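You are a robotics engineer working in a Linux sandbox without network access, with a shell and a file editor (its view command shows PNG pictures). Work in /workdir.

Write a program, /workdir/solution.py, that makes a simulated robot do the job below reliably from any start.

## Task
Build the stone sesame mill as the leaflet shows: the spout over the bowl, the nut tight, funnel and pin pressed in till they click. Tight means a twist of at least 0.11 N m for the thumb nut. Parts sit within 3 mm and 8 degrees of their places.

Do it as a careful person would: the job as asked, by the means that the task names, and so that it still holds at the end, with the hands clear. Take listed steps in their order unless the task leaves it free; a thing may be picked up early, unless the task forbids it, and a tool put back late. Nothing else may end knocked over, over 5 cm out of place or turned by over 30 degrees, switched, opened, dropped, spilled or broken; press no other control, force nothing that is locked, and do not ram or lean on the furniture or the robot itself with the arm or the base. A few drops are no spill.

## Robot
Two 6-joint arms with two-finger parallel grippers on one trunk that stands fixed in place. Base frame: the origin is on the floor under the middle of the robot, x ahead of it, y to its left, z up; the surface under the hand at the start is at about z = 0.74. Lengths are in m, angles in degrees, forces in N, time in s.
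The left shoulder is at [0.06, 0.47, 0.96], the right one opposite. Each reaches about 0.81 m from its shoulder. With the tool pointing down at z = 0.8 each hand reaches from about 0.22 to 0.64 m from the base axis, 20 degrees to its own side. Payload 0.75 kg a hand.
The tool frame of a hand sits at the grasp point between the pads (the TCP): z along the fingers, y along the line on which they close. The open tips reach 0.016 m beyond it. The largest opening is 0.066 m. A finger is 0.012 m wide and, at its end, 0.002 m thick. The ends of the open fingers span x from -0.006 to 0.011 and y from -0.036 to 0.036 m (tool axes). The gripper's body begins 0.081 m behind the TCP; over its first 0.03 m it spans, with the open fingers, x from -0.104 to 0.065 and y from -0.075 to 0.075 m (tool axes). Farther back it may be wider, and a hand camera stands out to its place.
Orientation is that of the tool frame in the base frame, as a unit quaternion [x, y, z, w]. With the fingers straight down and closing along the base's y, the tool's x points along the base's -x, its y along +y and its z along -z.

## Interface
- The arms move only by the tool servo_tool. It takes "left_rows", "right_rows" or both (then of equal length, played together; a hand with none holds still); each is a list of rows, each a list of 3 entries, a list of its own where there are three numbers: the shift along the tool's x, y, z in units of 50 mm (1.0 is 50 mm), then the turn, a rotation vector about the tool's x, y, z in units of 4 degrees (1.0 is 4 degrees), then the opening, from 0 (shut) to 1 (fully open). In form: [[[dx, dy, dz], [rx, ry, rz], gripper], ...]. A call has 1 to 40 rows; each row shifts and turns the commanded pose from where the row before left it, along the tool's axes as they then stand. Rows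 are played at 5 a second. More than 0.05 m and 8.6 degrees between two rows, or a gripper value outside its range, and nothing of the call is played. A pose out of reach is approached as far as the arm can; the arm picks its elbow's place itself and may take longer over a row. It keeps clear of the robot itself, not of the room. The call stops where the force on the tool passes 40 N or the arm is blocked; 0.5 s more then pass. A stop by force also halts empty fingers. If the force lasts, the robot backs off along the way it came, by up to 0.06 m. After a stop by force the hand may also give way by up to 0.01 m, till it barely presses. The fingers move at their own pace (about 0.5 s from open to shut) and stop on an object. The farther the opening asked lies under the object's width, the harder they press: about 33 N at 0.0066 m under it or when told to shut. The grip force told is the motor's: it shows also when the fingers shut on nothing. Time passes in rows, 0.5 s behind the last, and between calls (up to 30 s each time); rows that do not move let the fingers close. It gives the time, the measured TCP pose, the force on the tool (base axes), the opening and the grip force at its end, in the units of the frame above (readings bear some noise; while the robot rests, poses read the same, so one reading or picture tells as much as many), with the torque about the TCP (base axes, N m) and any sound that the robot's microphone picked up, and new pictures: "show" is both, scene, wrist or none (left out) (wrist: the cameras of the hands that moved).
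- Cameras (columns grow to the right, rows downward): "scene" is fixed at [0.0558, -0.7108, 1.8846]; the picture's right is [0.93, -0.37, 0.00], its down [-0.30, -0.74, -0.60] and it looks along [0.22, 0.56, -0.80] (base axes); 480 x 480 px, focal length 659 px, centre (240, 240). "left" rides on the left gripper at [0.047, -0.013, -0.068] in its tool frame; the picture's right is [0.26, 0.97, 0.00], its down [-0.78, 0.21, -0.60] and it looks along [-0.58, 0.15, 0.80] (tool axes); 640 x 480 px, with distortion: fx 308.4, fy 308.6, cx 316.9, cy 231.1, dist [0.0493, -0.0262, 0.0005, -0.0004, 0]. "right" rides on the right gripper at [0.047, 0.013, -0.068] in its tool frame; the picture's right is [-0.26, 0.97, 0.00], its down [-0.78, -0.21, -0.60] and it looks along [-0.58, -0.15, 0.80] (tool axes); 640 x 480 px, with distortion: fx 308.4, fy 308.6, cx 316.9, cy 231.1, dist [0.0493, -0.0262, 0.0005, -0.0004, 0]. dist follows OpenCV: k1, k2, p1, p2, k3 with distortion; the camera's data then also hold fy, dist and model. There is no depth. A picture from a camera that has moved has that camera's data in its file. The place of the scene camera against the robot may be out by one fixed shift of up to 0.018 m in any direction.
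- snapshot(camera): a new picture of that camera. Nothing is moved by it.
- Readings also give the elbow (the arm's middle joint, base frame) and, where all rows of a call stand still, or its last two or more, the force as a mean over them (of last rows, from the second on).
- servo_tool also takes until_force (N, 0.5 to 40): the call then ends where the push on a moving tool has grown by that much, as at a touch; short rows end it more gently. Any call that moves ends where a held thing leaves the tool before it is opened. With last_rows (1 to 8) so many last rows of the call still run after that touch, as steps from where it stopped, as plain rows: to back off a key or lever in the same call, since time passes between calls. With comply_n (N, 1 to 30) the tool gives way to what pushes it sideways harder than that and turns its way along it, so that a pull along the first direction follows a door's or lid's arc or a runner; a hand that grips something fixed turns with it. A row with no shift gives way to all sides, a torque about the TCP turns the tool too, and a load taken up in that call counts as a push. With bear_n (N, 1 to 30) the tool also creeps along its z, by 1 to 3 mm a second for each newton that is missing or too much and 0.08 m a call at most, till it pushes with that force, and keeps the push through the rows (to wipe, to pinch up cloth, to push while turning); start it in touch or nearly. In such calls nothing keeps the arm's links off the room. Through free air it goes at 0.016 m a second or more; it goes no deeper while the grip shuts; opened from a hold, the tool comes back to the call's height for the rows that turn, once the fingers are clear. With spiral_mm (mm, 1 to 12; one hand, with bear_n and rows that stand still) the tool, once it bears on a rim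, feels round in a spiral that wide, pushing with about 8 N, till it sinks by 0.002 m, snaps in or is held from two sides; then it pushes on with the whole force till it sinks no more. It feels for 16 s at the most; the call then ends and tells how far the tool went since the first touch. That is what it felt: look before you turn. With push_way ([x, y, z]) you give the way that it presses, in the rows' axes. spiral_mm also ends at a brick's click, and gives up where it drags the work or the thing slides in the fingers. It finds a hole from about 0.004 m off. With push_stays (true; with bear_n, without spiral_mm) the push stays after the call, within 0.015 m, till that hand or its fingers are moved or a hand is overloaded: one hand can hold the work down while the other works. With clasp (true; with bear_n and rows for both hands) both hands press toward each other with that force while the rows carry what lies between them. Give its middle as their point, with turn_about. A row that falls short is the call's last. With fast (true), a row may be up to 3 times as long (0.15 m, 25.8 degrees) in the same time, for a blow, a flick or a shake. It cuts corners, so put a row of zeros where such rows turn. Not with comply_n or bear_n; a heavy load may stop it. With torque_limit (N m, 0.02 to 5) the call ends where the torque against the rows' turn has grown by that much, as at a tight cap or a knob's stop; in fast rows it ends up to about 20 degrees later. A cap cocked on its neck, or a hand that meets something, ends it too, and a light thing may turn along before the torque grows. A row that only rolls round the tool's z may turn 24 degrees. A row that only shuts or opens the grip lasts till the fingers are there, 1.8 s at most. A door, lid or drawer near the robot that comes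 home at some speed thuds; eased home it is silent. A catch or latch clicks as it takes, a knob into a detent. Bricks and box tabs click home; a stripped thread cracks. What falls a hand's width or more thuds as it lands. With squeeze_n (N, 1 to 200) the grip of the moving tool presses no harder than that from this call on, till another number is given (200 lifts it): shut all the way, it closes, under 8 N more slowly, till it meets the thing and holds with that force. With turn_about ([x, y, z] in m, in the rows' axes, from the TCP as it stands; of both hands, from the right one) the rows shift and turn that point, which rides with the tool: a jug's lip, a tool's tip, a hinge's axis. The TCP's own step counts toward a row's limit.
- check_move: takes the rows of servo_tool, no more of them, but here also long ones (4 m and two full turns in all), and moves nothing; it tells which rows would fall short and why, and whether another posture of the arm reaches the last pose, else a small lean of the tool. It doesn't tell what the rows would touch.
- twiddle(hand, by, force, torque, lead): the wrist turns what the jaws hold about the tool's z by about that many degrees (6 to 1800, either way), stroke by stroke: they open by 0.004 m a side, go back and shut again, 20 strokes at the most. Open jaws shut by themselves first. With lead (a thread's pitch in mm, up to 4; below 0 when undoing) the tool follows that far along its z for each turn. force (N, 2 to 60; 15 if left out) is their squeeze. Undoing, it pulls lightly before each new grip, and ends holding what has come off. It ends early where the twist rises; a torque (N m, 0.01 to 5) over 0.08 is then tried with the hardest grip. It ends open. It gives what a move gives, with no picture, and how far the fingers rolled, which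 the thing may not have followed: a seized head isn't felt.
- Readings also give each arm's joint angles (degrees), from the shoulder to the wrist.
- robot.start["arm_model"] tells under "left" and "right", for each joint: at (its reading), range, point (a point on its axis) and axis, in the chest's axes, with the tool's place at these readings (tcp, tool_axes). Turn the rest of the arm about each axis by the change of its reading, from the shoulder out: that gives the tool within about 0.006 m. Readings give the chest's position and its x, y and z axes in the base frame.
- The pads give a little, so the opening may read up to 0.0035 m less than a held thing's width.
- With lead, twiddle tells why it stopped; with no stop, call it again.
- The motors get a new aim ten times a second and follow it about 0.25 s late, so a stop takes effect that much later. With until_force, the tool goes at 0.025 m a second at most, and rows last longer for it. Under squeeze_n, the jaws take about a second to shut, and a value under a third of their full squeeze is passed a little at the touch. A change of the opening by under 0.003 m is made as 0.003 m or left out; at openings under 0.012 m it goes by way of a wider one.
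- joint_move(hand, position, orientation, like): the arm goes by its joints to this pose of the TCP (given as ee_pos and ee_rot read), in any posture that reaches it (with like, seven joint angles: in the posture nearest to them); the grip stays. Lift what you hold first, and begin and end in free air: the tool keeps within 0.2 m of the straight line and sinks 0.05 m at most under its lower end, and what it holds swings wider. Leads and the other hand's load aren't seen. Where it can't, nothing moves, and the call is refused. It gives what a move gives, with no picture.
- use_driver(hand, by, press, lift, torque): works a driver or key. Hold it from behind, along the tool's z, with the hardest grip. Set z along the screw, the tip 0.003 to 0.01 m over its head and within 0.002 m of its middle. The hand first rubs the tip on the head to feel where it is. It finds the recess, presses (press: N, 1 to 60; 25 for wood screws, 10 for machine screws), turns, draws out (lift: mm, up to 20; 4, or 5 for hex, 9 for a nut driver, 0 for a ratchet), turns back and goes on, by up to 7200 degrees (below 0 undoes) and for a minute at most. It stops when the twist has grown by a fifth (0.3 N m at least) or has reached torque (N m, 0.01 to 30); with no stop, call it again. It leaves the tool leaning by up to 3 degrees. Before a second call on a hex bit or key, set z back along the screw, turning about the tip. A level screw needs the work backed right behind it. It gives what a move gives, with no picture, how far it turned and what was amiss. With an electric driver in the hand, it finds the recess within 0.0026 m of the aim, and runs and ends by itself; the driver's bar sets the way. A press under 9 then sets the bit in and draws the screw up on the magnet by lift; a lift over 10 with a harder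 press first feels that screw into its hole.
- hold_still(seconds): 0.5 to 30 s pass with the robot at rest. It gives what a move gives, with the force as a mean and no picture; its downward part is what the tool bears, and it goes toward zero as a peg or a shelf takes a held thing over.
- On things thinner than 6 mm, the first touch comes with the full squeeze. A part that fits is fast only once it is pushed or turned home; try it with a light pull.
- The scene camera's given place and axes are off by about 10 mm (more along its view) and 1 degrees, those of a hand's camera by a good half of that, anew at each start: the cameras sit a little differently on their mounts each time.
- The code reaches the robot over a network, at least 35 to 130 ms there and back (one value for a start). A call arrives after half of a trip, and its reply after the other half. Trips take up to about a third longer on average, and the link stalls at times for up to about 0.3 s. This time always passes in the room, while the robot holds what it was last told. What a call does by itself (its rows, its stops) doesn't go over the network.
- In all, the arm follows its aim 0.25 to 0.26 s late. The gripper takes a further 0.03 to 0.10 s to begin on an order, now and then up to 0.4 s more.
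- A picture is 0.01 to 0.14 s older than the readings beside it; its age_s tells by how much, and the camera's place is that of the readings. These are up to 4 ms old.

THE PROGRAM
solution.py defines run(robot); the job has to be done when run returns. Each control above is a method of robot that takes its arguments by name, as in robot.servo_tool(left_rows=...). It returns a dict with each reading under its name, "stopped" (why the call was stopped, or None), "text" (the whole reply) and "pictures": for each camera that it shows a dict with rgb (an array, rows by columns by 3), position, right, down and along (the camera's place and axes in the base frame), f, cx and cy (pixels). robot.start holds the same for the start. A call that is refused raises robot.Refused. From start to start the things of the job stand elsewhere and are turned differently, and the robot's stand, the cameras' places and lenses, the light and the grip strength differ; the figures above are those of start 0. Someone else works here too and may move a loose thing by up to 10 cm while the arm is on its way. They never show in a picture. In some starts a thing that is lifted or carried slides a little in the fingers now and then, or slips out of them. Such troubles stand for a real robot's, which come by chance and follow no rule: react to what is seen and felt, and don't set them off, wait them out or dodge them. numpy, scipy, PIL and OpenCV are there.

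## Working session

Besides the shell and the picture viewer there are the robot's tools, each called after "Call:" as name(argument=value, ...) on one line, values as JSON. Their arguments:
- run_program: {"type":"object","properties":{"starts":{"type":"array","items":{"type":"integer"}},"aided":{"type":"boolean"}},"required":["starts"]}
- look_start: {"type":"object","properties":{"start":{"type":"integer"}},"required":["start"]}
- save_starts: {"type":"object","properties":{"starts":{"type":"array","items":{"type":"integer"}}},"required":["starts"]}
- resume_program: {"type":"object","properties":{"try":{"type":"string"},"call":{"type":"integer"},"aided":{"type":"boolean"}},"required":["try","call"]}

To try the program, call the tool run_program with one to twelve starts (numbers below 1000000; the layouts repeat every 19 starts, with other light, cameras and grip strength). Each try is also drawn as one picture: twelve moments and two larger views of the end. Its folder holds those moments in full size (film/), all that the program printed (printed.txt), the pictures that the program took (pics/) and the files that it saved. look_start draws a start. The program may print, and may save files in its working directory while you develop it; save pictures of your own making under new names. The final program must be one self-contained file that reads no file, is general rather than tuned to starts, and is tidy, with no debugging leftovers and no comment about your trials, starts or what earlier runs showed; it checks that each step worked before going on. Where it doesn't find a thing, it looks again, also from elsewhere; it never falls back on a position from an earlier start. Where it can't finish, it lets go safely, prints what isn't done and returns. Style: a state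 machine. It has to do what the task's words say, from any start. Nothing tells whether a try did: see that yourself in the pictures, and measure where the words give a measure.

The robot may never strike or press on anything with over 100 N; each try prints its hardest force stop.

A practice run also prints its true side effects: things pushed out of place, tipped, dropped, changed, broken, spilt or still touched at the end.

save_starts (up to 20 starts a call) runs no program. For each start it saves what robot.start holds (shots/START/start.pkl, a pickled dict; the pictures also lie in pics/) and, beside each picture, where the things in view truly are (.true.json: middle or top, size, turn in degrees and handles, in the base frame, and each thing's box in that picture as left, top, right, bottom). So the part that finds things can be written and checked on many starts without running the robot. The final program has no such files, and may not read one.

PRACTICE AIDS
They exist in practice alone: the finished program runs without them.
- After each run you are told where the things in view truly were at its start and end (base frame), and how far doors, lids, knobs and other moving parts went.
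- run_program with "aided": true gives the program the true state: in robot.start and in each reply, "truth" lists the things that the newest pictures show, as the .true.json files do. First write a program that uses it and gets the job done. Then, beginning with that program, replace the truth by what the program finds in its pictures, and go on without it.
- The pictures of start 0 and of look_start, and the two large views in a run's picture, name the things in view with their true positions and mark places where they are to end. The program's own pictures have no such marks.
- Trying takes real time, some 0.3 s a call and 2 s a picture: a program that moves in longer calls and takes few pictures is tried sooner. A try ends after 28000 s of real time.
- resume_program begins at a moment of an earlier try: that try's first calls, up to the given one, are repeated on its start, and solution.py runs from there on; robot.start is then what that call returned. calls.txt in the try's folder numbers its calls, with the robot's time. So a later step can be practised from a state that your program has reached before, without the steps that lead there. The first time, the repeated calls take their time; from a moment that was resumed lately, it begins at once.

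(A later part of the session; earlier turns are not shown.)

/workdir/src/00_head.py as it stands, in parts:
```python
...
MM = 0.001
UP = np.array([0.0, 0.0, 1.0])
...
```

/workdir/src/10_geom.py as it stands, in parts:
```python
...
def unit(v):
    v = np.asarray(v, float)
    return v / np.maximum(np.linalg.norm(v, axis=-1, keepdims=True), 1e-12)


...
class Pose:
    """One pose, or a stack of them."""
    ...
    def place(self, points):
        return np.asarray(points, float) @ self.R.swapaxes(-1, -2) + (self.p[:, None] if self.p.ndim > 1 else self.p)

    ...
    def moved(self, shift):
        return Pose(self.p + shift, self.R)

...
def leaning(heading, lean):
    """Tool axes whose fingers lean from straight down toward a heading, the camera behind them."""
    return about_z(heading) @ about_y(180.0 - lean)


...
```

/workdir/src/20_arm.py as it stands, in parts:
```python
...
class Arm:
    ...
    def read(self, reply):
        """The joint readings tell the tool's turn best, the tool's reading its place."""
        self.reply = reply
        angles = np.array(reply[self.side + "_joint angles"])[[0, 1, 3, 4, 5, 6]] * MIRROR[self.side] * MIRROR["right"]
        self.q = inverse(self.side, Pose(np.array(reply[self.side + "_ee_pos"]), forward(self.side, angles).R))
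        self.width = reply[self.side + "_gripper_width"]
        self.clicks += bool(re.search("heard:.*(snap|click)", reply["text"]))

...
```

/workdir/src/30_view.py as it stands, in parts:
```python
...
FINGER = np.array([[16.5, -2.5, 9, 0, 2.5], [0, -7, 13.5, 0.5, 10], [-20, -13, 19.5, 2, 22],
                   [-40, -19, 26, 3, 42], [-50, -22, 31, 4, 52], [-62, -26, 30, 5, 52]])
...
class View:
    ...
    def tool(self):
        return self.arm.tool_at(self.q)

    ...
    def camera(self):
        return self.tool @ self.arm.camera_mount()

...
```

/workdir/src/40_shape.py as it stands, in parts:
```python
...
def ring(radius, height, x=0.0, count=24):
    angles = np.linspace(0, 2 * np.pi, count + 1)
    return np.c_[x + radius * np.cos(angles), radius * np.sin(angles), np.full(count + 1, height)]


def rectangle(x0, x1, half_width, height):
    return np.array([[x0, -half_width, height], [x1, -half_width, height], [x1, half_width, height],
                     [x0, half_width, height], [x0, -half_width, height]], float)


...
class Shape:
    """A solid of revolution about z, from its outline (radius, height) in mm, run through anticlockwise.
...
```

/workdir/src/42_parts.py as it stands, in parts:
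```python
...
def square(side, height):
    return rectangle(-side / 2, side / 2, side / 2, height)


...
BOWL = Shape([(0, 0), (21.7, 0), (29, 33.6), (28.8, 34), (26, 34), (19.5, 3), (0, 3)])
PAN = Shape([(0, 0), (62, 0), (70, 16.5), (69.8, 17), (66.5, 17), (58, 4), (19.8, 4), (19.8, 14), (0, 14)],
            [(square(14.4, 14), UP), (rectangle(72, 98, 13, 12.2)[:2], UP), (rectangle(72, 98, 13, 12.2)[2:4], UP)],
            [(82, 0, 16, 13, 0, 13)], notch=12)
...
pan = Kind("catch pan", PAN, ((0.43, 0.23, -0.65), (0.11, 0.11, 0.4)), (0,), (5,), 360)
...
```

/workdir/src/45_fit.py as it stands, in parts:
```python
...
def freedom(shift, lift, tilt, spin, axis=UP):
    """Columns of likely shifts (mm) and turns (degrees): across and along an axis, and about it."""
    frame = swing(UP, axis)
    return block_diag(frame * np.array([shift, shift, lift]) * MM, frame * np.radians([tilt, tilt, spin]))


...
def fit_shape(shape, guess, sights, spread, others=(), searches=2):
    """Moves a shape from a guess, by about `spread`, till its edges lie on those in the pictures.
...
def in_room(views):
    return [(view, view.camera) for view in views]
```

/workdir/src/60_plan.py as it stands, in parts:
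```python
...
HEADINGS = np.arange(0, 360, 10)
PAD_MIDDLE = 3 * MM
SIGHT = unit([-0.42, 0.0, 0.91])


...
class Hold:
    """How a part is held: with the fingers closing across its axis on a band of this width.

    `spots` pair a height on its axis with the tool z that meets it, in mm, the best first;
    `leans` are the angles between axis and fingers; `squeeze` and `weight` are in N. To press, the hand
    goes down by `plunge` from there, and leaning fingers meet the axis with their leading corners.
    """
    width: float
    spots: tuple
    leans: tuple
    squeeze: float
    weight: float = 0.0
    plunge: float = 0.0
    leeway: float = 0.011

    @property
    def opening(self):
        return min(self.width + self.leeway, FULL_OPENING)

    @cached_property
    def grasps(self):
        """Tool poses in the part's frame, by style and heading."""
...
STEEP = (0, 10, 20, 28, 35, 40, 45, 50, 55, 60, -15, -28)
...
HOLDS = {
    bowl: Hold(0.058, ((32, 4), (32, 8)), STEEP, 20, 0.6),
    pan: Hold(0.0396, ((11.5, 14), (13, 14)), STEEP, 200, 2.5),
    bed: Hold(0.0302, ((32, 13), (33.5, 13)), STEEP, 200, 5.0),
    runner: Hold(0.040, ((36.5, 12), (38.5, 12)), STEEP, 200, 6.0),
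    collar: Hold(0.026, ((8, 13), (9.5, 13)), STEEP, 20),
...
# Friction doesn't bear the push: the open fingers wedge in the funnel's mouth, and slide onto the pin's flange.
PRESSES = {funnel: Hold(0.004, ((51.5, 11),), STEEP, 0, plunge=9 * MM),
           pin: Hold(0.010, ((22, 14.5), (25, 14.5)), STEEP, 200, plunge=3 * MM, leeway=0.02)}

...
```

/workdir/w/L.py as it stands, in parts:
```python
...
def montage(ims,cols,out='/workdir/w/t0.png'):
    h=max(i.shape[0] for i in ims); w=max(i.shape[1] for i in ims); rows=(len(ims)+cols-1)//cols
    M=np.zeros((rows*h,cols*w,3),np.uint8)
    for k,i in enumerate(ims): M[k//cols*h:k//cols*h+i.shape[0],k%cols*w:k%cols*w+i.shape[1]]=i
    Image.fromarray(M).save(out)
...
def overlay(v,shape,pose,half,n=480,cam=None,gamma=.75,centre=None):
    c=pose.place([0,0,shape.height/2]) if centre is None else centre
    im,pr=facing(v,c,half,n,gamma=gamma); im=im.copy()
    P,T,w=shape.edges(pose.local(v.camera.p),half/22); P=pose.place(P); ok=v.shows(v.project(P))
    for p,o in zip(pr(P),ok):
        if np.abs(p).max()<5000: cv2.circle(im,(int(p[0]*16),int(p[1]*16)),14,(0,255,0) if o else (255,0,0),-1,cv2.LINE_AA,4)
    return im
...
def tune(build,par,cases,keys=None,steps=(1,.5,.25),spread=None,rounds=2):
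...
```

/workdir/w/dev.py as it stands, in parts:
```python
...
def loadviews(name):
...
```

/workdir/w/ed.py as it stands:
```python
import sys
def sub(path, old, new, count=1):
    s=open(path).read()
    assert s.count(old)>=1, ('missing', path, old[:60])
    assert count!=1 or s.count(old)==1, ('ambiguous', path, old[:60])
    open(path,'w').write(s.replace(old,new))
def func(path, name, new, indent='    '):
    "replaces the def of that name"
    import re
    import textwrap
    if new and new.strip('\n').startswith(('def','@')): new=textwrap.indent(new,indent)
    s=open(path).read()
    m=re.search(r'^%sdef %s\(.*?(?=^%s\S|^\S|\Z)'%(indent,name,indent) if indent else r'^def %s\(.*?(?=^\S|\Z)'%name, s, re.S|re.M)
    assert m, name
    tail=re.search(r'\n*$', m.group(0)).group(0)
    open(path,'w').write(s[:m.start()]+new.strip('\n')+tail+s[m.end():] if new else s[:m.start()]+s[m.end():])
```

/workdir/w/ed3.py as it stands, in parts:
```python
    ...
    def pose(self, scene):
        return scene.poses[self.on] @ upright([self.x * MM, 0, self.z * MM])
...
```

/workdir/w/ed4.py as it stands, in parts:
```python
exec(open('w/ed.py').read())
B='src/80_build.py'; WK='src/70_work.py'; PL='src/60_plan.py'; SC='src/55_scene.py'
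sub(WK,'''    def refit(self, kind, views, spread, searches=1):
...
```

View /workdir/w/t0.png

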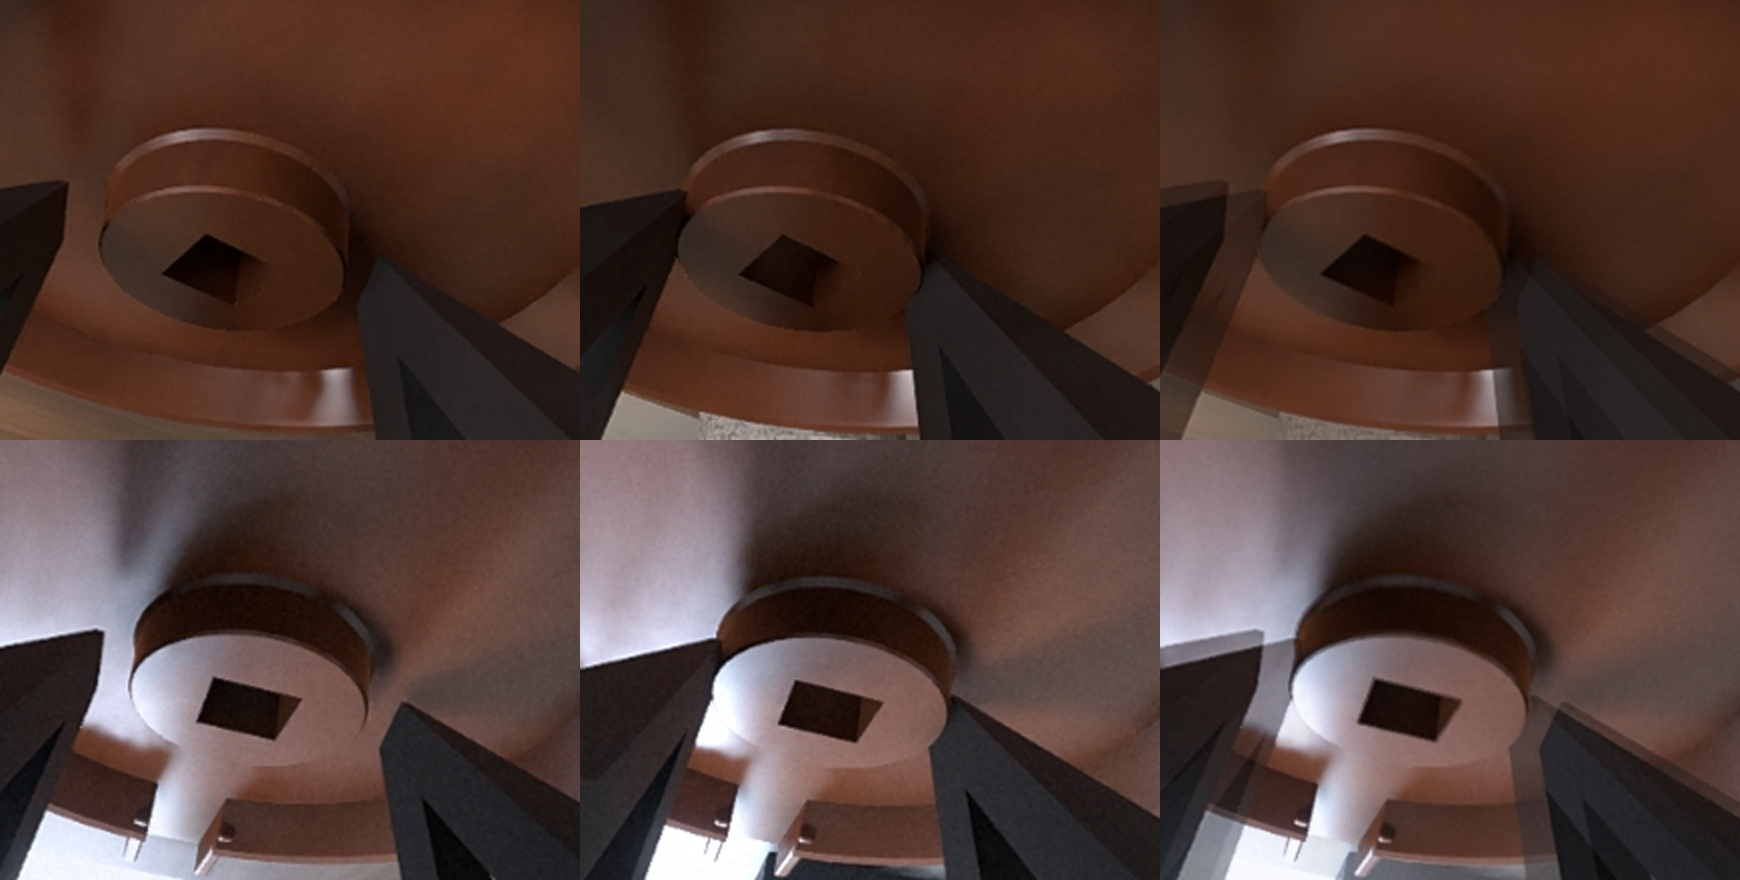

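```bash
cd /workdir; export OMP_NUM_THREADS=1; cat src/40_shape.py | sed -n 1,108p; cat > w/t27.py <<'E'
exec(open('/workdir/w/L.py').read())
cases=[]
for d in sorted(glob.glob('runs/034_start*')+glob.glob('runs/033_start5*')):
    arms,V,D=loadviews(d+'/v.pkl'); K=[k for k in D['keep'] if k[0]==pan.name]
    i=[n for n,k in enumerate(K) if len(k[2])==1 and V[k[2][0]].width<.042]
    if i:
        k=K[i[0]-1]
        if len(k[2])>2: cases.append([Pose(*k[1]),[V[j] for j in k[2]]])
print(len(cases))
def build(hr,ht,ch,sq,ro,rt,ri,fr,fz,br):
    return Shape([(0, 0), (br, 0), (ro, rt-.5), (ro-.2, rt), (ri, rt), (fr, fz), (hr, fz), (hr, ht-abs(ch)-.01),(hr-abs(ch)-.01,ht), (0, ht)],
            [(square(sq, ht), UP), (rectangle(72, 98, 13, 12.2)[:2], UP), (rectangle(72, 98, 13, 12.2)[2:4], UP)],
            [(82, 0, 16, 13, 0, 13)], notch=12)
par=dict(hr=19.8,ht=14,ch=0,sq=14.4,ro=70,rt=17,ri=66.5,fr=58,fz=4,br=62)
tune(build,par,cases[:14],keys=['hr','ht','ch','sq','ro','rt','ri'],steps=(.5,.25),spread=freedom(1,1,.4,.6),rounds=2)
E
time python w/t27.py
```

```text
# ---------------------------------------------------------------- shapes

def ring(radius, height, x=0.0, count=24):
    angles = np.linspace(0, 2 * np.pi, count + 1)
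    return np.c_[x + radius * np.cos(angles), radius * np.sin(angles), np.full(count + 1, height)]


def rectangle(x0, x1, half_width, height):
    return np.array([[x0, -half_width, height], [x1, -half_width, height], [x1, half_width, height],
                     [x0, half_width, height], [x0, -half_width, height]], float)


def pieces(starts, ends, spacing):
    """Middles, directions and line numbers of the short pieces that lines divide into."""
    counts = np.maximum(np.round(np.linalg.norm(ends - starts, axis=1) / spacing), 1).astype(int)
    line = np.repeat(np.arange(len(counts)), counts)
    share = (np.arange(len(line)) - np.repeat(np.cumsum(counts) - counts, counts) + 0.5) / counts[line]
    return starts[line] + share[:, None] * (ends - starts)[line], unit(ends - starts)[line], line


class Shape:
    """A solid of revolution about z, from its outline (radius, height) in mm, run through anticlockwise.

    `wires` are further sharp edges, each a polyline with the direction it can be seen from. `blocks` are
    further solids, each an upright prism: x, y, half length, half width, added radius, top. `notch` is the
    half angle about the x axis in which the outermost rim is missing.
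    """

    CELL, HALO = 0.25 * MM, 0.04

    def __init__(self, outline, wires=(), blocks=(), notch=0.0):
        self.outline = np.array(outline or [(0, 0), (0, 1), (0, 2)], float) * MM
        self.radius, self.height = self.outline.max(0)
        self.notch, self.blocks = notch, np.array(blocks, float).reshape(-1, 6) * MM
        self.extent = max([self.radius] + [np.hypot(abs(x) + a, abs(y) + b) + r for x, y, a, b, r, _ in self.blocks])
        along = np.roll(self.outline, -1, 0) - self.outline
        self.normals = unit(np.c_[along[:, 1], -along[:, 0]])
        lines = [(a * MM, b * MM, facing) for wire, facing in wires
                 for a, b in zip(np.array(wire, float), np.array(wire, float)[1:])]
        self.wires = np.array(lines, float).reshape(-1, 3, 3)
        self.wire_length = np.linalg.norm(self.wires[:, 1] - self.wires[:, 0], axis=1).sum()
        inside = np.zeros(np.int32(np.array([self.height, self.radius]) / self.CELL) + 4, np.uint8)
        cv2.fillPoly(inside, [np.int32(np.round(self.outline / self.CELL + [0, 1]))], 1)
        self.core = ndimage.distance_transform_edt(inside) > 2.5
        halo = round(self.HALO / self.CELL)
        self.distances = np.float32(ndimage.distance_transform_edt(1 - np.pad(inside, ((halo, halo), (0, halo)))) * self.CELL)

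    def gap(self, points):
        """Distances from points in the solid's frame to the solid, up to the halo's width."""
        x, y, z = points.T
        rows = np.clip((z + self.HALO) / self.CELL + 1.5, 0, self.distances.shape[0] - 1).astype(int)
        gap = self.distances[rows, np.minimum(np.hypot(x, y) / self.CELL + 0.5, self.distances.shape[1] - 1).astype(int)]
        for bx, by, length, width, radius, top in self.blocks:
            beside = np.hypot(np.maximum(np.abs(x - bx) - length, 0), np.maximum(np.abs(y - by) - width, 0)) - radius
            gap = np.minimum(gap, np.hypot(np.maximum(beside, 0), np.maximum(np.maximum(z - top, -z), 0)))
        return gap

    def hides(self, points, eye):
        """Which points the solid hides from the eye; both are in the solid's frame."""
        direction = unit(eye - points)
        size = np.hypot(self.radius, self.height / 2)
        middle = ((np.array([0, 0, self.height / 2]) - points) * direction).sum(1)
        first = np.clip(middle - size, 0.001, None)
        last = np.clip(middle + size, first, np.linalg.norm(eye - points, axis=1))
        steps = first[:, None] + (last - first)[:, None] * np.linspace(0, 1, 48) ** 1.6
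        probes = points[:, None] + steps[..., None] * direction[:, None]
        rows = np.clip(probes[..., 2] / self.CELL + 1.5, 0, self.core.shape[0] - 1).astype(int)
        columns = np.clip(np.hypot(probes[..., 0], probes[..., 1]) / self.CELL + 0.5, 0, self.core.shape[1] - 1)
        return self.core[rows, columns.astype(int)].any(1)

    def edges(self, eye, spacing):
        """Points and directions along the contours and sharp edges seen from the eye, and which are wires."""
        (r, z), (nr, nz) = self.outline.T, self.normals.T
        reach, toward = np.hypot(eye[0], eye[1]), np.arctan2(eye[1], eye[0])
        counts = np.where(r > 0, np.maximum(2 * np.pi * r / spacing, 12), 0).astype(int)
        corner = np.repeat(np.arange(len(r)), counts)
        angle = 2 * np.pi * (np.arange(len(corner)) - np.repeat(np.cumsum(counts) - counts, counts)) / counts[corner]
        front = [nr[k] * (reach * np.cos(angle - toward) - r[corner]) + nz[k] * (eye[2] - z[corner]) > 0
                 for k in (corner - 1, corner)]
        bend = nr[corner - 1] * nz[corner] - nz[corner - 1] * nr[corner]
        keep = ((front[0] != front[1]) & (bend > 0)) | (front[0] & front[1] & (bend > 0.85))
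        keep &= (np.cos(angle) <= np.cos(np.radians(self.notch))) | (r[corner] < 0.7 * self.radius)
        corner, angle = corner[keep], angle[keep]
        circles = np.c_[r[corner] * np.cos(angle), r[corner] * np.sin(angle), z[corner]]
        tangents = np.c_[-np.sin(angle), np.cos(angle), np.zeros(len(angle))]
        walls = np.flatnonzero(nr > 0.2)
        grazing = (r - nz * (eye[2] - z) / np.maximum(nr, 0.2))[walls] / reach
        walls, offset = np.tile(walls[np.abs(grazing) < 1], 2), np.arccos(grazing[np.abs(grazing) < 1])
        angle = toward + np.r_[offset, -offset]
        starts, ends = (np.c_[r[k] * np.cos(angle), r[k] * np.sin(angle), z[k]] for k in (walls, (walls + 1) % len(r)))
        long = np.linalg.norm(ends - starts, axis=1) > 0.6 * spacing
        sides, side_tangents, _ = pieces(starts[long], ends[long], spacing)
        wires = self.wires[((eye - self.wires[:, 0]) * self.wires[:, 2]).sum(1) > 0]
        wire_points, wire_tangents, _ = pieces(wires[:, 0], wires[:, 1], spacing)
        points = np.vstack([circles, sides, wire_points])
        seen = ~self.hides(points, eye)
        wired = np.arange(len(points)) >= len(circles) + len(sides)
        return points[seen], np.vstack([tangents, side_tangents, wire_tangents])[seen], wired[seen]

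    @cached_property
    def points(self):
        """Points spread over the surface."""
        corners, spacing = np.c_[self.outline, np.zeros(len(self.outline))], 2 * MM + self.radius / 15
        circles = np.vstack([corners, pieces(corners, np.roll(corners, -1, 0), spacing)[0]])
        return np.vstack([ring(r, z, count=int(2 * np.pi * r / spacing) + 1) for r, z, _ in circles]
                         + [rectangle(x - a, x + a, b, z) for x, _, a, b, _, top in self.blocks for z in (0.7 * top, top)])


20
start 0.476
0.524 {'hr': 19.8, 'ht': 15.0, 'ch': 0.5, 'sq': 14.4, 'ro': 70, 'rt': 17, 'ri': 66.5, 'fr': 58, 'fz': 4, 'br': 62}
0.525 {'hr': 19.8, 'ht': 15.0, 'ch': 0.5, 'sq': 14.4, 'ro': 70, 'rt': 17, 'ri': 66.5, 'fr': 58, 'fz': 4, 'br': 62}
real	0m38.155s
user	0m36.907s
sys	0m1.098s
```

```bash
cd /workdir; export OMP_NUM_THREADS=1; python - <<'E'
s=open('w/t27.py').read()
s=s[:s.index('def build')]+'''
def build(hr,ht,ch,sq,ro,rt,ri,fr,fz,br,sz,sw,sx):
    return Shape([(0, 0), (br, 0), (ro, rt-.5), (ro-.2, rt), (ri, rt), (fr, fz), (hr, fz), (hr, ht-abs(ch)-.01),(hr-abs(ch)-.01,ht), (0, ht)],
            [(square(sq, ht), UP), (rectangle(72, sx, sw, sz)[:2], UP), (rectangle(72, sx, sw, sz)[2:4], UP)],
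            [(82, 0, 16, 13, 0, 13)], notch=12)
par=dict(hr=19.8,ht=14,ch=0.5,sq=14.4,ro=70,rt=16,ri=66.5,fr=58,fz=4,br=62,sz=11.2,sw=13,sx=98)
for c in cases: c[0]=c[0].moved(1*MM*UP)
par=tune(build,par,cases,keys=['hr','ch','sq','ro','rt','ri','br','sz','sw','fz'],steps=(.5,.25),spread=freedom(1,1,.4,.6),rounds=2)
print(np.round([c[0].p[2]*1e3-740 for c in cases],1))
sh=build(**par)
montage([overlay(v,sh,c[0],h,640) for c in cases[:3] for v,h in ((c[1][0],.035),(c[1][1],.1))],3)
'''
open('w/t27.py','w').write(s)
E
time python w/t27.py
```

```text
20
start 0.519
0.522 {'hr': 19.8, 'ht': 14, 'ch': 0.5, 'sq': 14.4, 'ro': 70, 'rt': 16, 'ri': 66.5, 'fr': 58, 'fz': 5.0, 'br': 62, 'sz': 12.7, 'sw': 13, 'sx': 98}
0.523 {'hr': 19.8, 'ht': 14, 'ch': 0.5, 'sq': 14.65, 'ro': 70, 'rt': 16, 'ri': 66.25, 'fr': 58, 'fz': 4.75, 'br': 62, 'sz': 12.7, 'sw': 13, 'sx': 98}
[ 8.2  7.7  9.4  8.4  7.7  9.9  6.6  6.4  7.7  7.   9.8  9.   8.2  8.3  9.9  9.3  6.8  6.9  9.4 11.4]
real	0m57.757s
user	0m56.973s
sys	0m0.744s
```

View /workdir/w/t0.png

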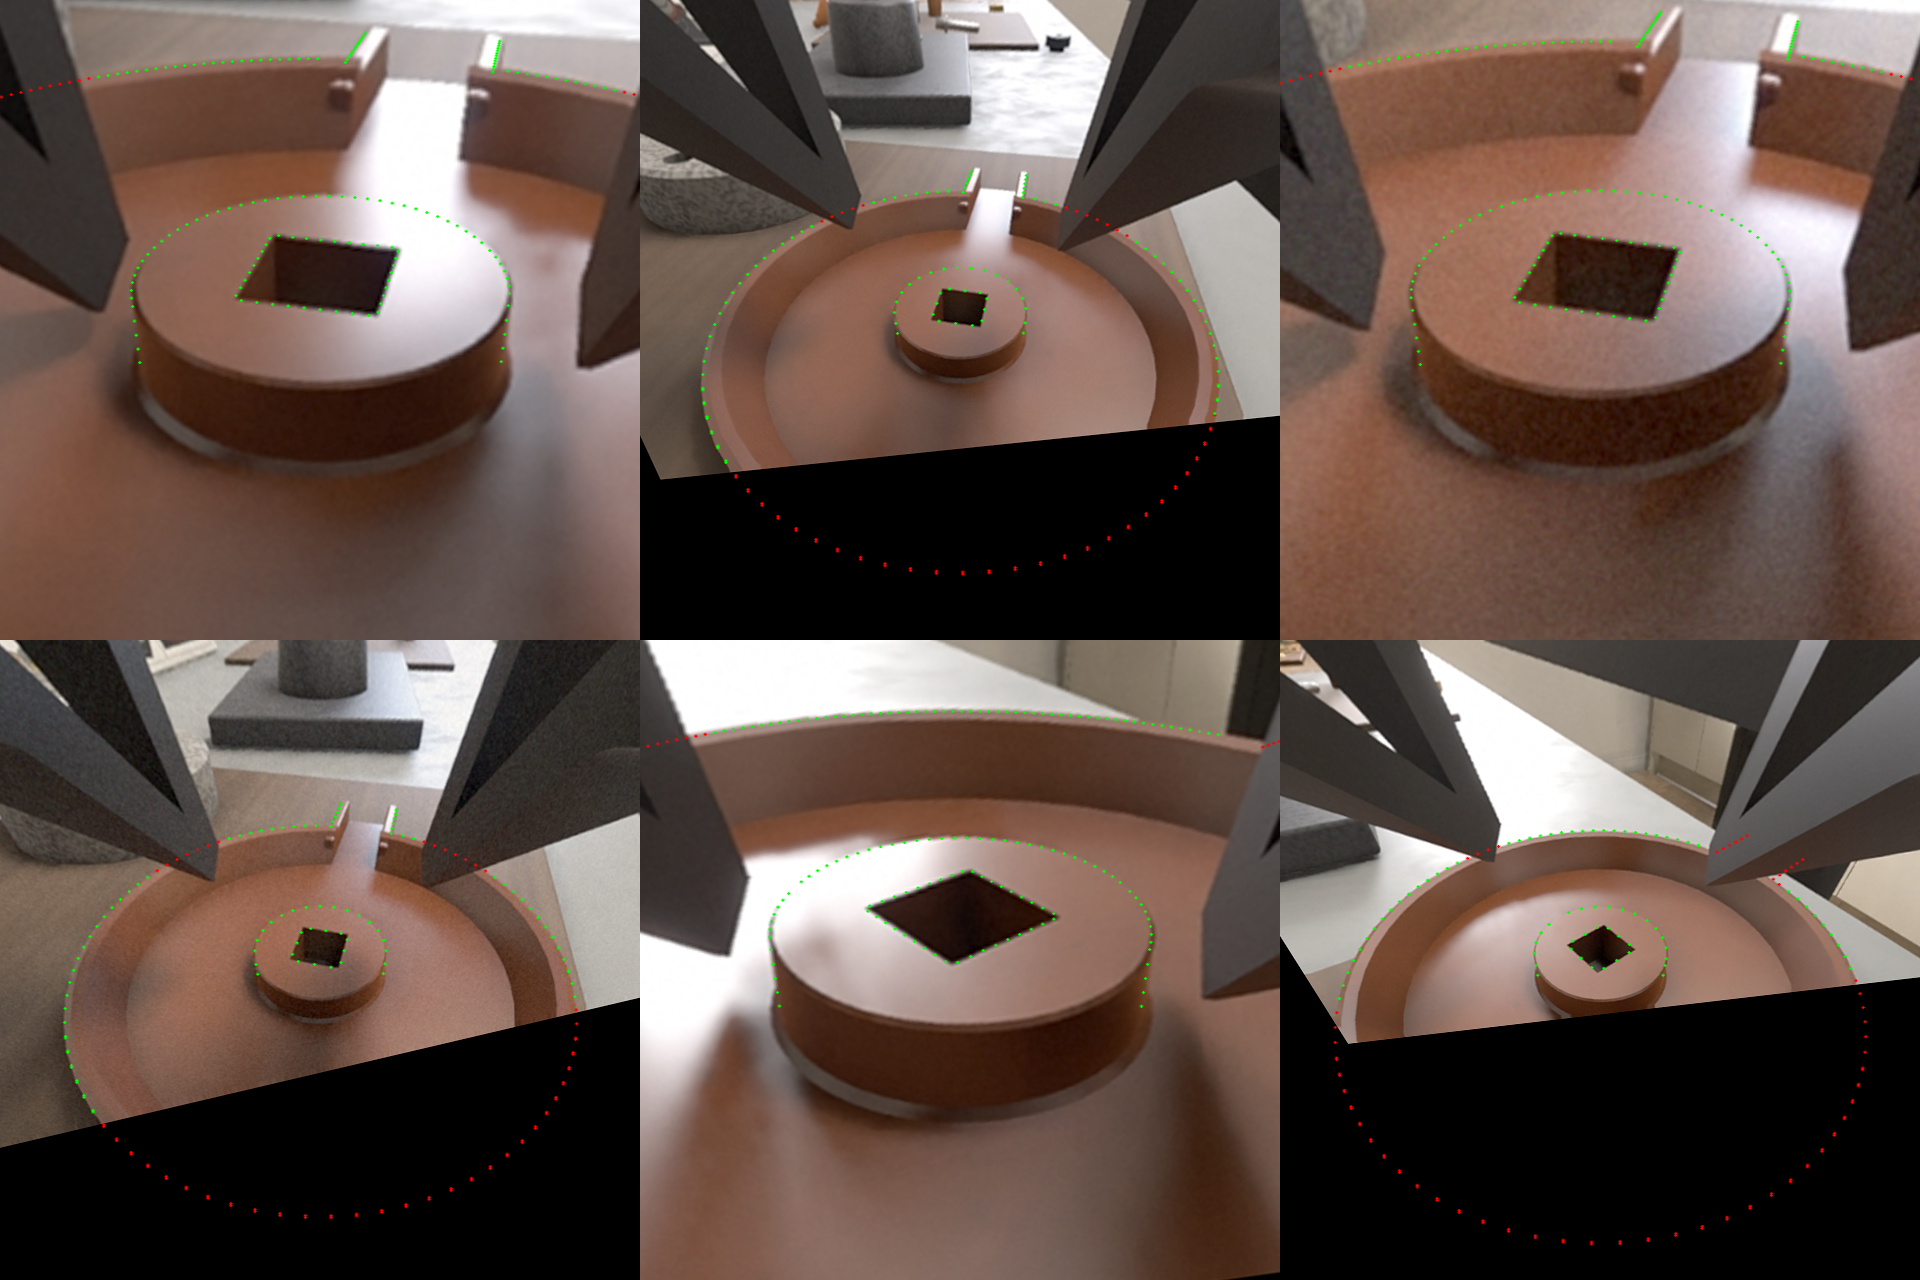

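```bash
cd /workdir; export OMP_NUM_THREADS=1; python - <<'E'
s=open('w/t27.py').read()
s=s[:s.index('def build')]+'''
def build(hr,c1,c2,sq,rt,fr,fz,wire=0):
    return Shape([(0, 0), (62, 0), (70, rt-.5), (69.8, rt), (66.3, rt), (fr, fz-1), (hr, fz-1), (hr, 14-c1),(hr-c2,14), (0, 14)],
            [(square(sq, 14), UP), (rectangle(72, 98, 13, 12.7)[:2], UP), (rectangle(72, 98, 13, 12.7)[2:4], UP)]+[(ring(fr,fz,count=48)[2:-2],UP)]*int(wire),
            [(82, 0, 16, 13, 0, 13)], notch=12)
par=dict(hr=19.8,c1=.6,c2=.3,sq=14.6,rt=16,fr=58,fz=4,wire=0)
for c in cases: c[0]=c[0].moved(1*MM*UP)
for p in (dict(par,c1=.5,c2=.5),dict(par,c1=.02,c2=.01),par,dict(par,c1=1,c2=.5),dict(par,hr=19.5),dict(par,hr=20,c1=1,c2=.5)):
    sh=build(**p); out=[]; sup=[]
    for c in cases:
        f=fit_shape(sh,c[0],in_room(c[1]),freedom(1.5,.7,.5,2),searches=1); v=c[1][0]
        g=max((fit_shape(sh,f.pose.moved(k*MM*unit(f.pose.p-v.camera.p)),in_room([v]),freedom(2,2,1,2),searches=1) for k in (-2,0,2)),key=lambda f:f.support)
        out.append(v.tool.R.T@(g.pose.p-f.pose.p)*1e3); sup.append((f.support,g.support))
    print(p,np.mean(sup,0).round(3),np.mean(out,0).round(1),np.std(out,0).round(1))
sh=build(**par)
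for c in cases: c[0]=fit_shape(sh,c[0],in_room(c[1]),freedom(1.5,.7,.5,2),searches=1).pose
for fz in (1,2,3,4,5):
    print(fz,[round(np.mean([fit_shape(sh,c[0],in_room(c[1]),freedom(.1,.1,.1,.1),searches=0).support for c in cases[::2]]),3) for fr in (55,56,57,58,59,60,61) for sh in [build(**dict(par,fr=fr,fz=fz,wire=1))]])
'''
open('w/t27.py','w').write(s)
E
time python w/t27.py
```

```text
20
{'hr': 19.8, 'c1': 0.5, 'c2': 0.5, 'sq': 14.6, 'rt': 16, 'fr': 58, 'fz': 4, 'wire': 0} [0.521 0.595] [-0.   0.   0.1] [0.3 0.3 0.4]
{'hr': 19.8, 'c1': 0.02, 'c2': 0.01, 'sq': 14.6, 'rt': 16, 'fr': 58, 'fz': 4, 'wire': 0} [0.506 0.53 ] [-0.1  0.1  0.2] [0.3 0.3 0.4]
{'hr': 19.8, 'c1': 0.6, 'c2': 0.3, 'sq': 14.6, 'rt': 16, 'fr': 58, 'fz': 4, 'wire': 0} [0.514 0.579] [-0.1  0.   0.1] [0.3 0.3 0.4]
{'hr': 19.8, 'c1': 1, 'c2': 0.5, 'sq': 14.6, 'rt': 16, 'fr': 58, 'fz': 4, 'wire': 0} [0.505 0.583] [-0.  0. -0.] [0.2 0.3 0.3]
{'hr': 19.5, 'c1': 0.6, 'c2': 0.3, 'sq': 14.6, 'rt': 16, 'fr': 58, 'fz': 4, 'wire': 0} [0.498 0.557] [ 0.  0. -0.] [0.2 0.3 0.3]
{'hr': 20, 'c1': 1, 'c2': 0.5, 'sq': 14.6, 'rt': 16, 'fr': 58, 'fz': 4, 'wire': 0} [0.51  0.588] [-0.1  0.   0.1] [0.3 0.3 0.4]
1 [np.float64(0.373), np.float64(0.377), np.float64(0.313), np.float64(0.323), np.float64(0.336), np.float64(0.335), np.float64(0.346)]
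2 [np.float64(0.375), np.float64(0.378), np.float64(0.375), np.float64(0.319), np.float64(0.349), np.float64(0.353), np.float64(0.346)]
3 [np.float64(0.376), np.float64(0.379), np.float64(0.371), np.float64(0.315), np.float64(0.377), np.float64(0.367), np.float64(0.334)]
4 [np.float64(0.378), np.float64(0.379), np.float64(0.375), np.float64(0.405), np.float64(0.435), np.float64(0.336), np.float64(0.312)]
5 [np.float64(0.381), np.float64(0.387), np.float64(0.402), np.float64(0.438), np.float64(0.381), np.float64(0.316), np.float64(0.312)]
real	0m33.840s
user	0m32.954s
sys	0m0.820s
```

```bash
cd /workdir; export OMP_NUM_THREADS=1; cp -r src w/src_bak10; cat > w/p60.py <<'E'
exec(open('w/ed.py').read())
sub('src/42_parts.py','''PAN = Shape([(0, 0), (62, 0), (70, 16.5), (69.8, 17), (66.5, 17), (58, 4), (19.8, 4), (19.8, 14), (0, 14)],
            [(square(14.4, 14), UP), (rectangle(72, 98, 13, 12.2)[:2], UP), (rectangle(72, 98, 13, 12.2)[2:4], UP)],''',
'''PAN = Shape([(0, 0), (62, 0), (70, 15.5), (69.8, 16), (66.3, 16), (58.7, 4.2), (19.8, 4.2), (19.8, 13.4), (19.5, 14), (0, 14)],
            [(square(14.6, 14), UP), (rectangle(72, 98, 13, 12.7)[:2], UP), (rectangle(72, 98, 13, 12.7)[2:4], UP)],''')
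sub('src/60_plan.py','''    `leans` are the angles between axis and fingers; `squeeze` and `weight` are in N. To press, the hand
    goes down by `plunge` from there, and leaning fingers meet the axis with their leading corners.
''','''    `leans` are the angles between axis and fingers; `squeeze` and `weight` are in N. Where the band is `shallow`,
    leaning fingers meet the axis with their leading corners. To press, the hand goes down by `plunge` from there.
''')
sub('src/60_plan.py','''    weight: float = 0.0
    plunge''','''    weight: float = 0.0
    shallow: bool = False
    plunge''')
sub('src/60_plan.py','''    @cached_property
    def grasps(self):
        """Tool poses in the part's frame, by style and heading."""
        styles = [(height * MM * UP, [PAD_MIDDLE + 0.12 * MM * lean * bool(self.plunge), 0, depth * MM], leaning(HEADINGS, lean))
                  for height, depth in self.spots for lean in self.leans]
        return Pose(np.concatenate([spot - axes @ pad for spot, pad, axes in styles]), np.concatenate([axes for *_, axes in styles]))
''','''    def style(self, height, depth, lean):
        """The tool poses of one style at all headings. On a shallow band the fingers end at the same height however they lean."""
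        pad, axes = np.array([PAD_MIDDLE, 0, depth * MM]), leaning(HEADINGS, lean)
        if self.shallow:
            pad[0] += np.clip(0.12 * lean, -5.5, 5.5) * MM
            height += (depth - FINGER[0, 0]) - ((FINGERTIP - pad) @ axes[0, 2]).min() / MM
        return Pose(height * MM * UP - axes @ pad, axes)

    @cached_property
    def grasps(self):
        """Tool poses in the part's frame, by style and heading."""
        styles = [self.style(height, depth, lean) for height, depth in self.spots for lean in self.leans]
        return Pose(np.concatenate([style.p for style in styles]), np.concatenate([style.R for style in styles]))
''')
sub('src/60_plan.py','''PAD_MIDDLE = 3 * MM
''','''PAD_MIDDLE = 3 * MM
FINGERTIP = np.array([[x, 0, FINGER[0, 0]] for x in FINGER[0, 1:3]]) * MM
''')
sub('src/60_plan.py','''    pan: Hold(0.0396, ((11.5, 14), (13, 14)), STEEP, 200, 2.5),
    bed: Hold(0.0302, ((32, 13), (33.5, 13)), STEEP, 200, 5.0),
    runner: Hold(0.040, ((36.5, 12), (38.5, 12)), STEEP, 200, 6.0),''','''    pan: Hold(0.0396, ((8.8, 14),), STEEP, 200, 2.5, shallow=True),
    bed: Hold(0.0302, ((30.3, 13),), STEEP, 200, 5.0, shallow=True),
    runner: Hold(0.040, ((36, 12),), STEEP, 200, 6.0, shallow=True),''')
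sub('src/60_plan.py','''STEEP, 0, plunge=9 * MM),''','''STEEP, 0, shallow=True, plunge=9 * MM),''')
sub('src/60_plan.py','''((22, 14.5), (25, 14.5)), STEEP, 200, plunge=3 * MM, leeway=0.02)}''','''((21.6, 14.5), (24.6, 14.5)), STEEP, 200, shallow=True, plunge=3 * MM, leeway=0.02)}''')
E
python w/p60.py; cat > w/t28.py <<'E'
exec(open('/workdir/w/L.py').read())
for kind,H in [(k,HOLDS) for k in (pan,bed,runner)]+[(k,PRESSES) for k in PRESSES]:
    g=H[kind].grasps
    print(kind.name,[(l,round(float(g[i*36].place(FINGERTIP)[:,2].min()*1e3),1),round(float(g[i*36].place(FINGERTIP)[g[i*36].place(FINGERTIP)[:,2].argmin(),0]*1e3),1)) for i,l in enumerate(H[kind].leans)])
E
python w/t28.py; cat w/t17.py; grep -h "move .* lean" runs/034*/log.txt | awk '{print $6}' | sort -n | uniq -c | tr '\n' ' '; for k in catch furrowed runner; do echo $k; grep -h -A1 "^PLAN $k" runs/03[34]*/log.txt | grep move | awk '{print $2,$6}' | tr '\n' ';'; done
```

```text
catch pan [(0, 6.3, 5.5), (10, 6.3, -4.3), (20, 6.3, -2.5), (28, 6.3, -1.2), (35, 6.3, -0.0), (40, 6.3, 0.7), (45, 6.3, 1.3), (50, 6.3, 1.6), (55, 6.3, 1.8), (60, 6.3, 1.9), (-15, 6.3, 2.9), (-28, 6.3, 0.7)]
furrowed stone [(0, 26.8, 5.5), (10, 26.8, -4.1), (20, 26.8, -2.2), (28, 26.8, -0.7), (35, 26.8, 0.5), (40, 26.8, 1.3), (45, 26.8, 2.1), (50, 26.8, 2.4), (55, 26.8, 2.6), (60, 26.8, 2.8), (-15, 26.8, 2.7), (-28, 26.8, 0.2)]
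runner stone [(0, 31.5, 5.5), (10, 31.5, -3.9), (20, 31.5, -1.8), (28, 31.5, -0.2), (35, 31.5, 1.1), (40, 31.5, 2.0), (45, 31.5, 2.8), (50, 31.5, 3.1), (55, 31.5, 3.4), (60, 31.5, 3.6), (-15, 31.5, 2.4), (-28, 31.5, -0.2)]
funnel [(0, 46.0, 5.5), (10, 46.0, -3.8), (20, 46.0, -1.5), (28, 46.0, 0.3), (35, 46.0, 1.7), (40, 46.0, 2.6), (45, 46.0, 3.5), (50, 46.0, 3.9), (55, 46.0, 4.2), (60, 46.0, 4.5), (-15, 46.0, 2.2), (-28, 46.0, -0.7)]
handle pin [(0, 19.6, 5.5), (10, 19.6, -4.4), (20, 19.6, -2.7), (28, 19.6, -1.4), (35, 19.6, -0.3), (40, 19.6, 0.4), (45, 19.6, 1.0), (50, 19.6, 1.2), (55, 19.6, 1.4), (60, 19.6, 1.5), (-15, 19.6, 3.1), (-28, 19.6, 1.0)]
exec(open('/workdir/w/L.py').read())
import time
runs=sys.argv[1:]
for r in runs:
    ck=sorted(glob.glob(f'runs/{r}/ck/*_CHOOSE_.pkl'),key=lambda s:int(s.split('/')[-1].split('_')[0]))
    if not ck: print(r,'no ck'); continue
    W,_=restore(ck[0]); out=[]; t=time.time()
    if not hasattr(W.planner,'whim'): W.planner.whim=0; W.planner.random=np.random.default_rng(0)
    for kind in SEATS:
        if kind not in W.scene.poses: out.append(kind.name[:5]+' ??'); continue
        P,seat=W.foresight(kind); tk=P.options(kind,P.scene.poses[kind]).max(); m=P.move(kind,seat)
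        s='%s %.1f/%s'%(kind.name.split()[-1][:5],tk,'NONE' if m is None else '%.1f%s%s'%(m.worth,m.arm.side[0],'' if m.to_seat else '*'))
        if m is None or tk<2.3:
            now=W.planner.options(kind,W.scene.poses[kind]).max(); m=W.planner.move(kind,seat,P)
            s+='[now %.1f %s]'%(now,'NONE' if m is None else '%.1f%s %s'%(m.worth,m.arm.side[0],m.goal.p.round(2)))
        out.append(s)
    print(r,'L%d'%(int(r.split('start')[1])%19),' | '.join(out),'%.0fs'%(time.time()-t),flush=True)
      3 0       5 10       8 20      34 28      12 35       1 36      11 40       8 45       8 50       1 56       7 60       1 66       2 70       1 73       9 85       1 90       3 100       1 110 catch
5.8 28;5.8 28;5.7 35;5.8 28;5.8 28;5.8 28;4.0 40;5.8 35;5.8 35;6.0 35;5.8 28;5.8 35;5.8 28;5.8 28;5.8 28;5.4 40;5.8 28;5.8 28;5.5 40;5.8 28;4.2 10;5.1 35;5.1 35;5.8 35;5.8 28;5.8 35;furrowed
5.8 28;5.7 28;5.4 35;5.8 28;5.7 28;5.7 28;5.1 50;5.5 35;5.8 28;5.7 28;5.8 28;5.7 28;5.8 28;5.8 28;5.7 28;5.4 35;5.7 28;5.1 50;5.5 35;5.8 28;5.7 28;runner
5.7 28;5.7 28;5.4 40;5.8 28;5.6 28;5.5 28;5.2 60;5.5 40;5.6 28;5.6 28;5.7 28;5.7 28;5.7 28;5.8 28;5.6 28;5.4 40;5.5 28;5.2 60;5.5 40;5.6 28;5.6 28;
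```

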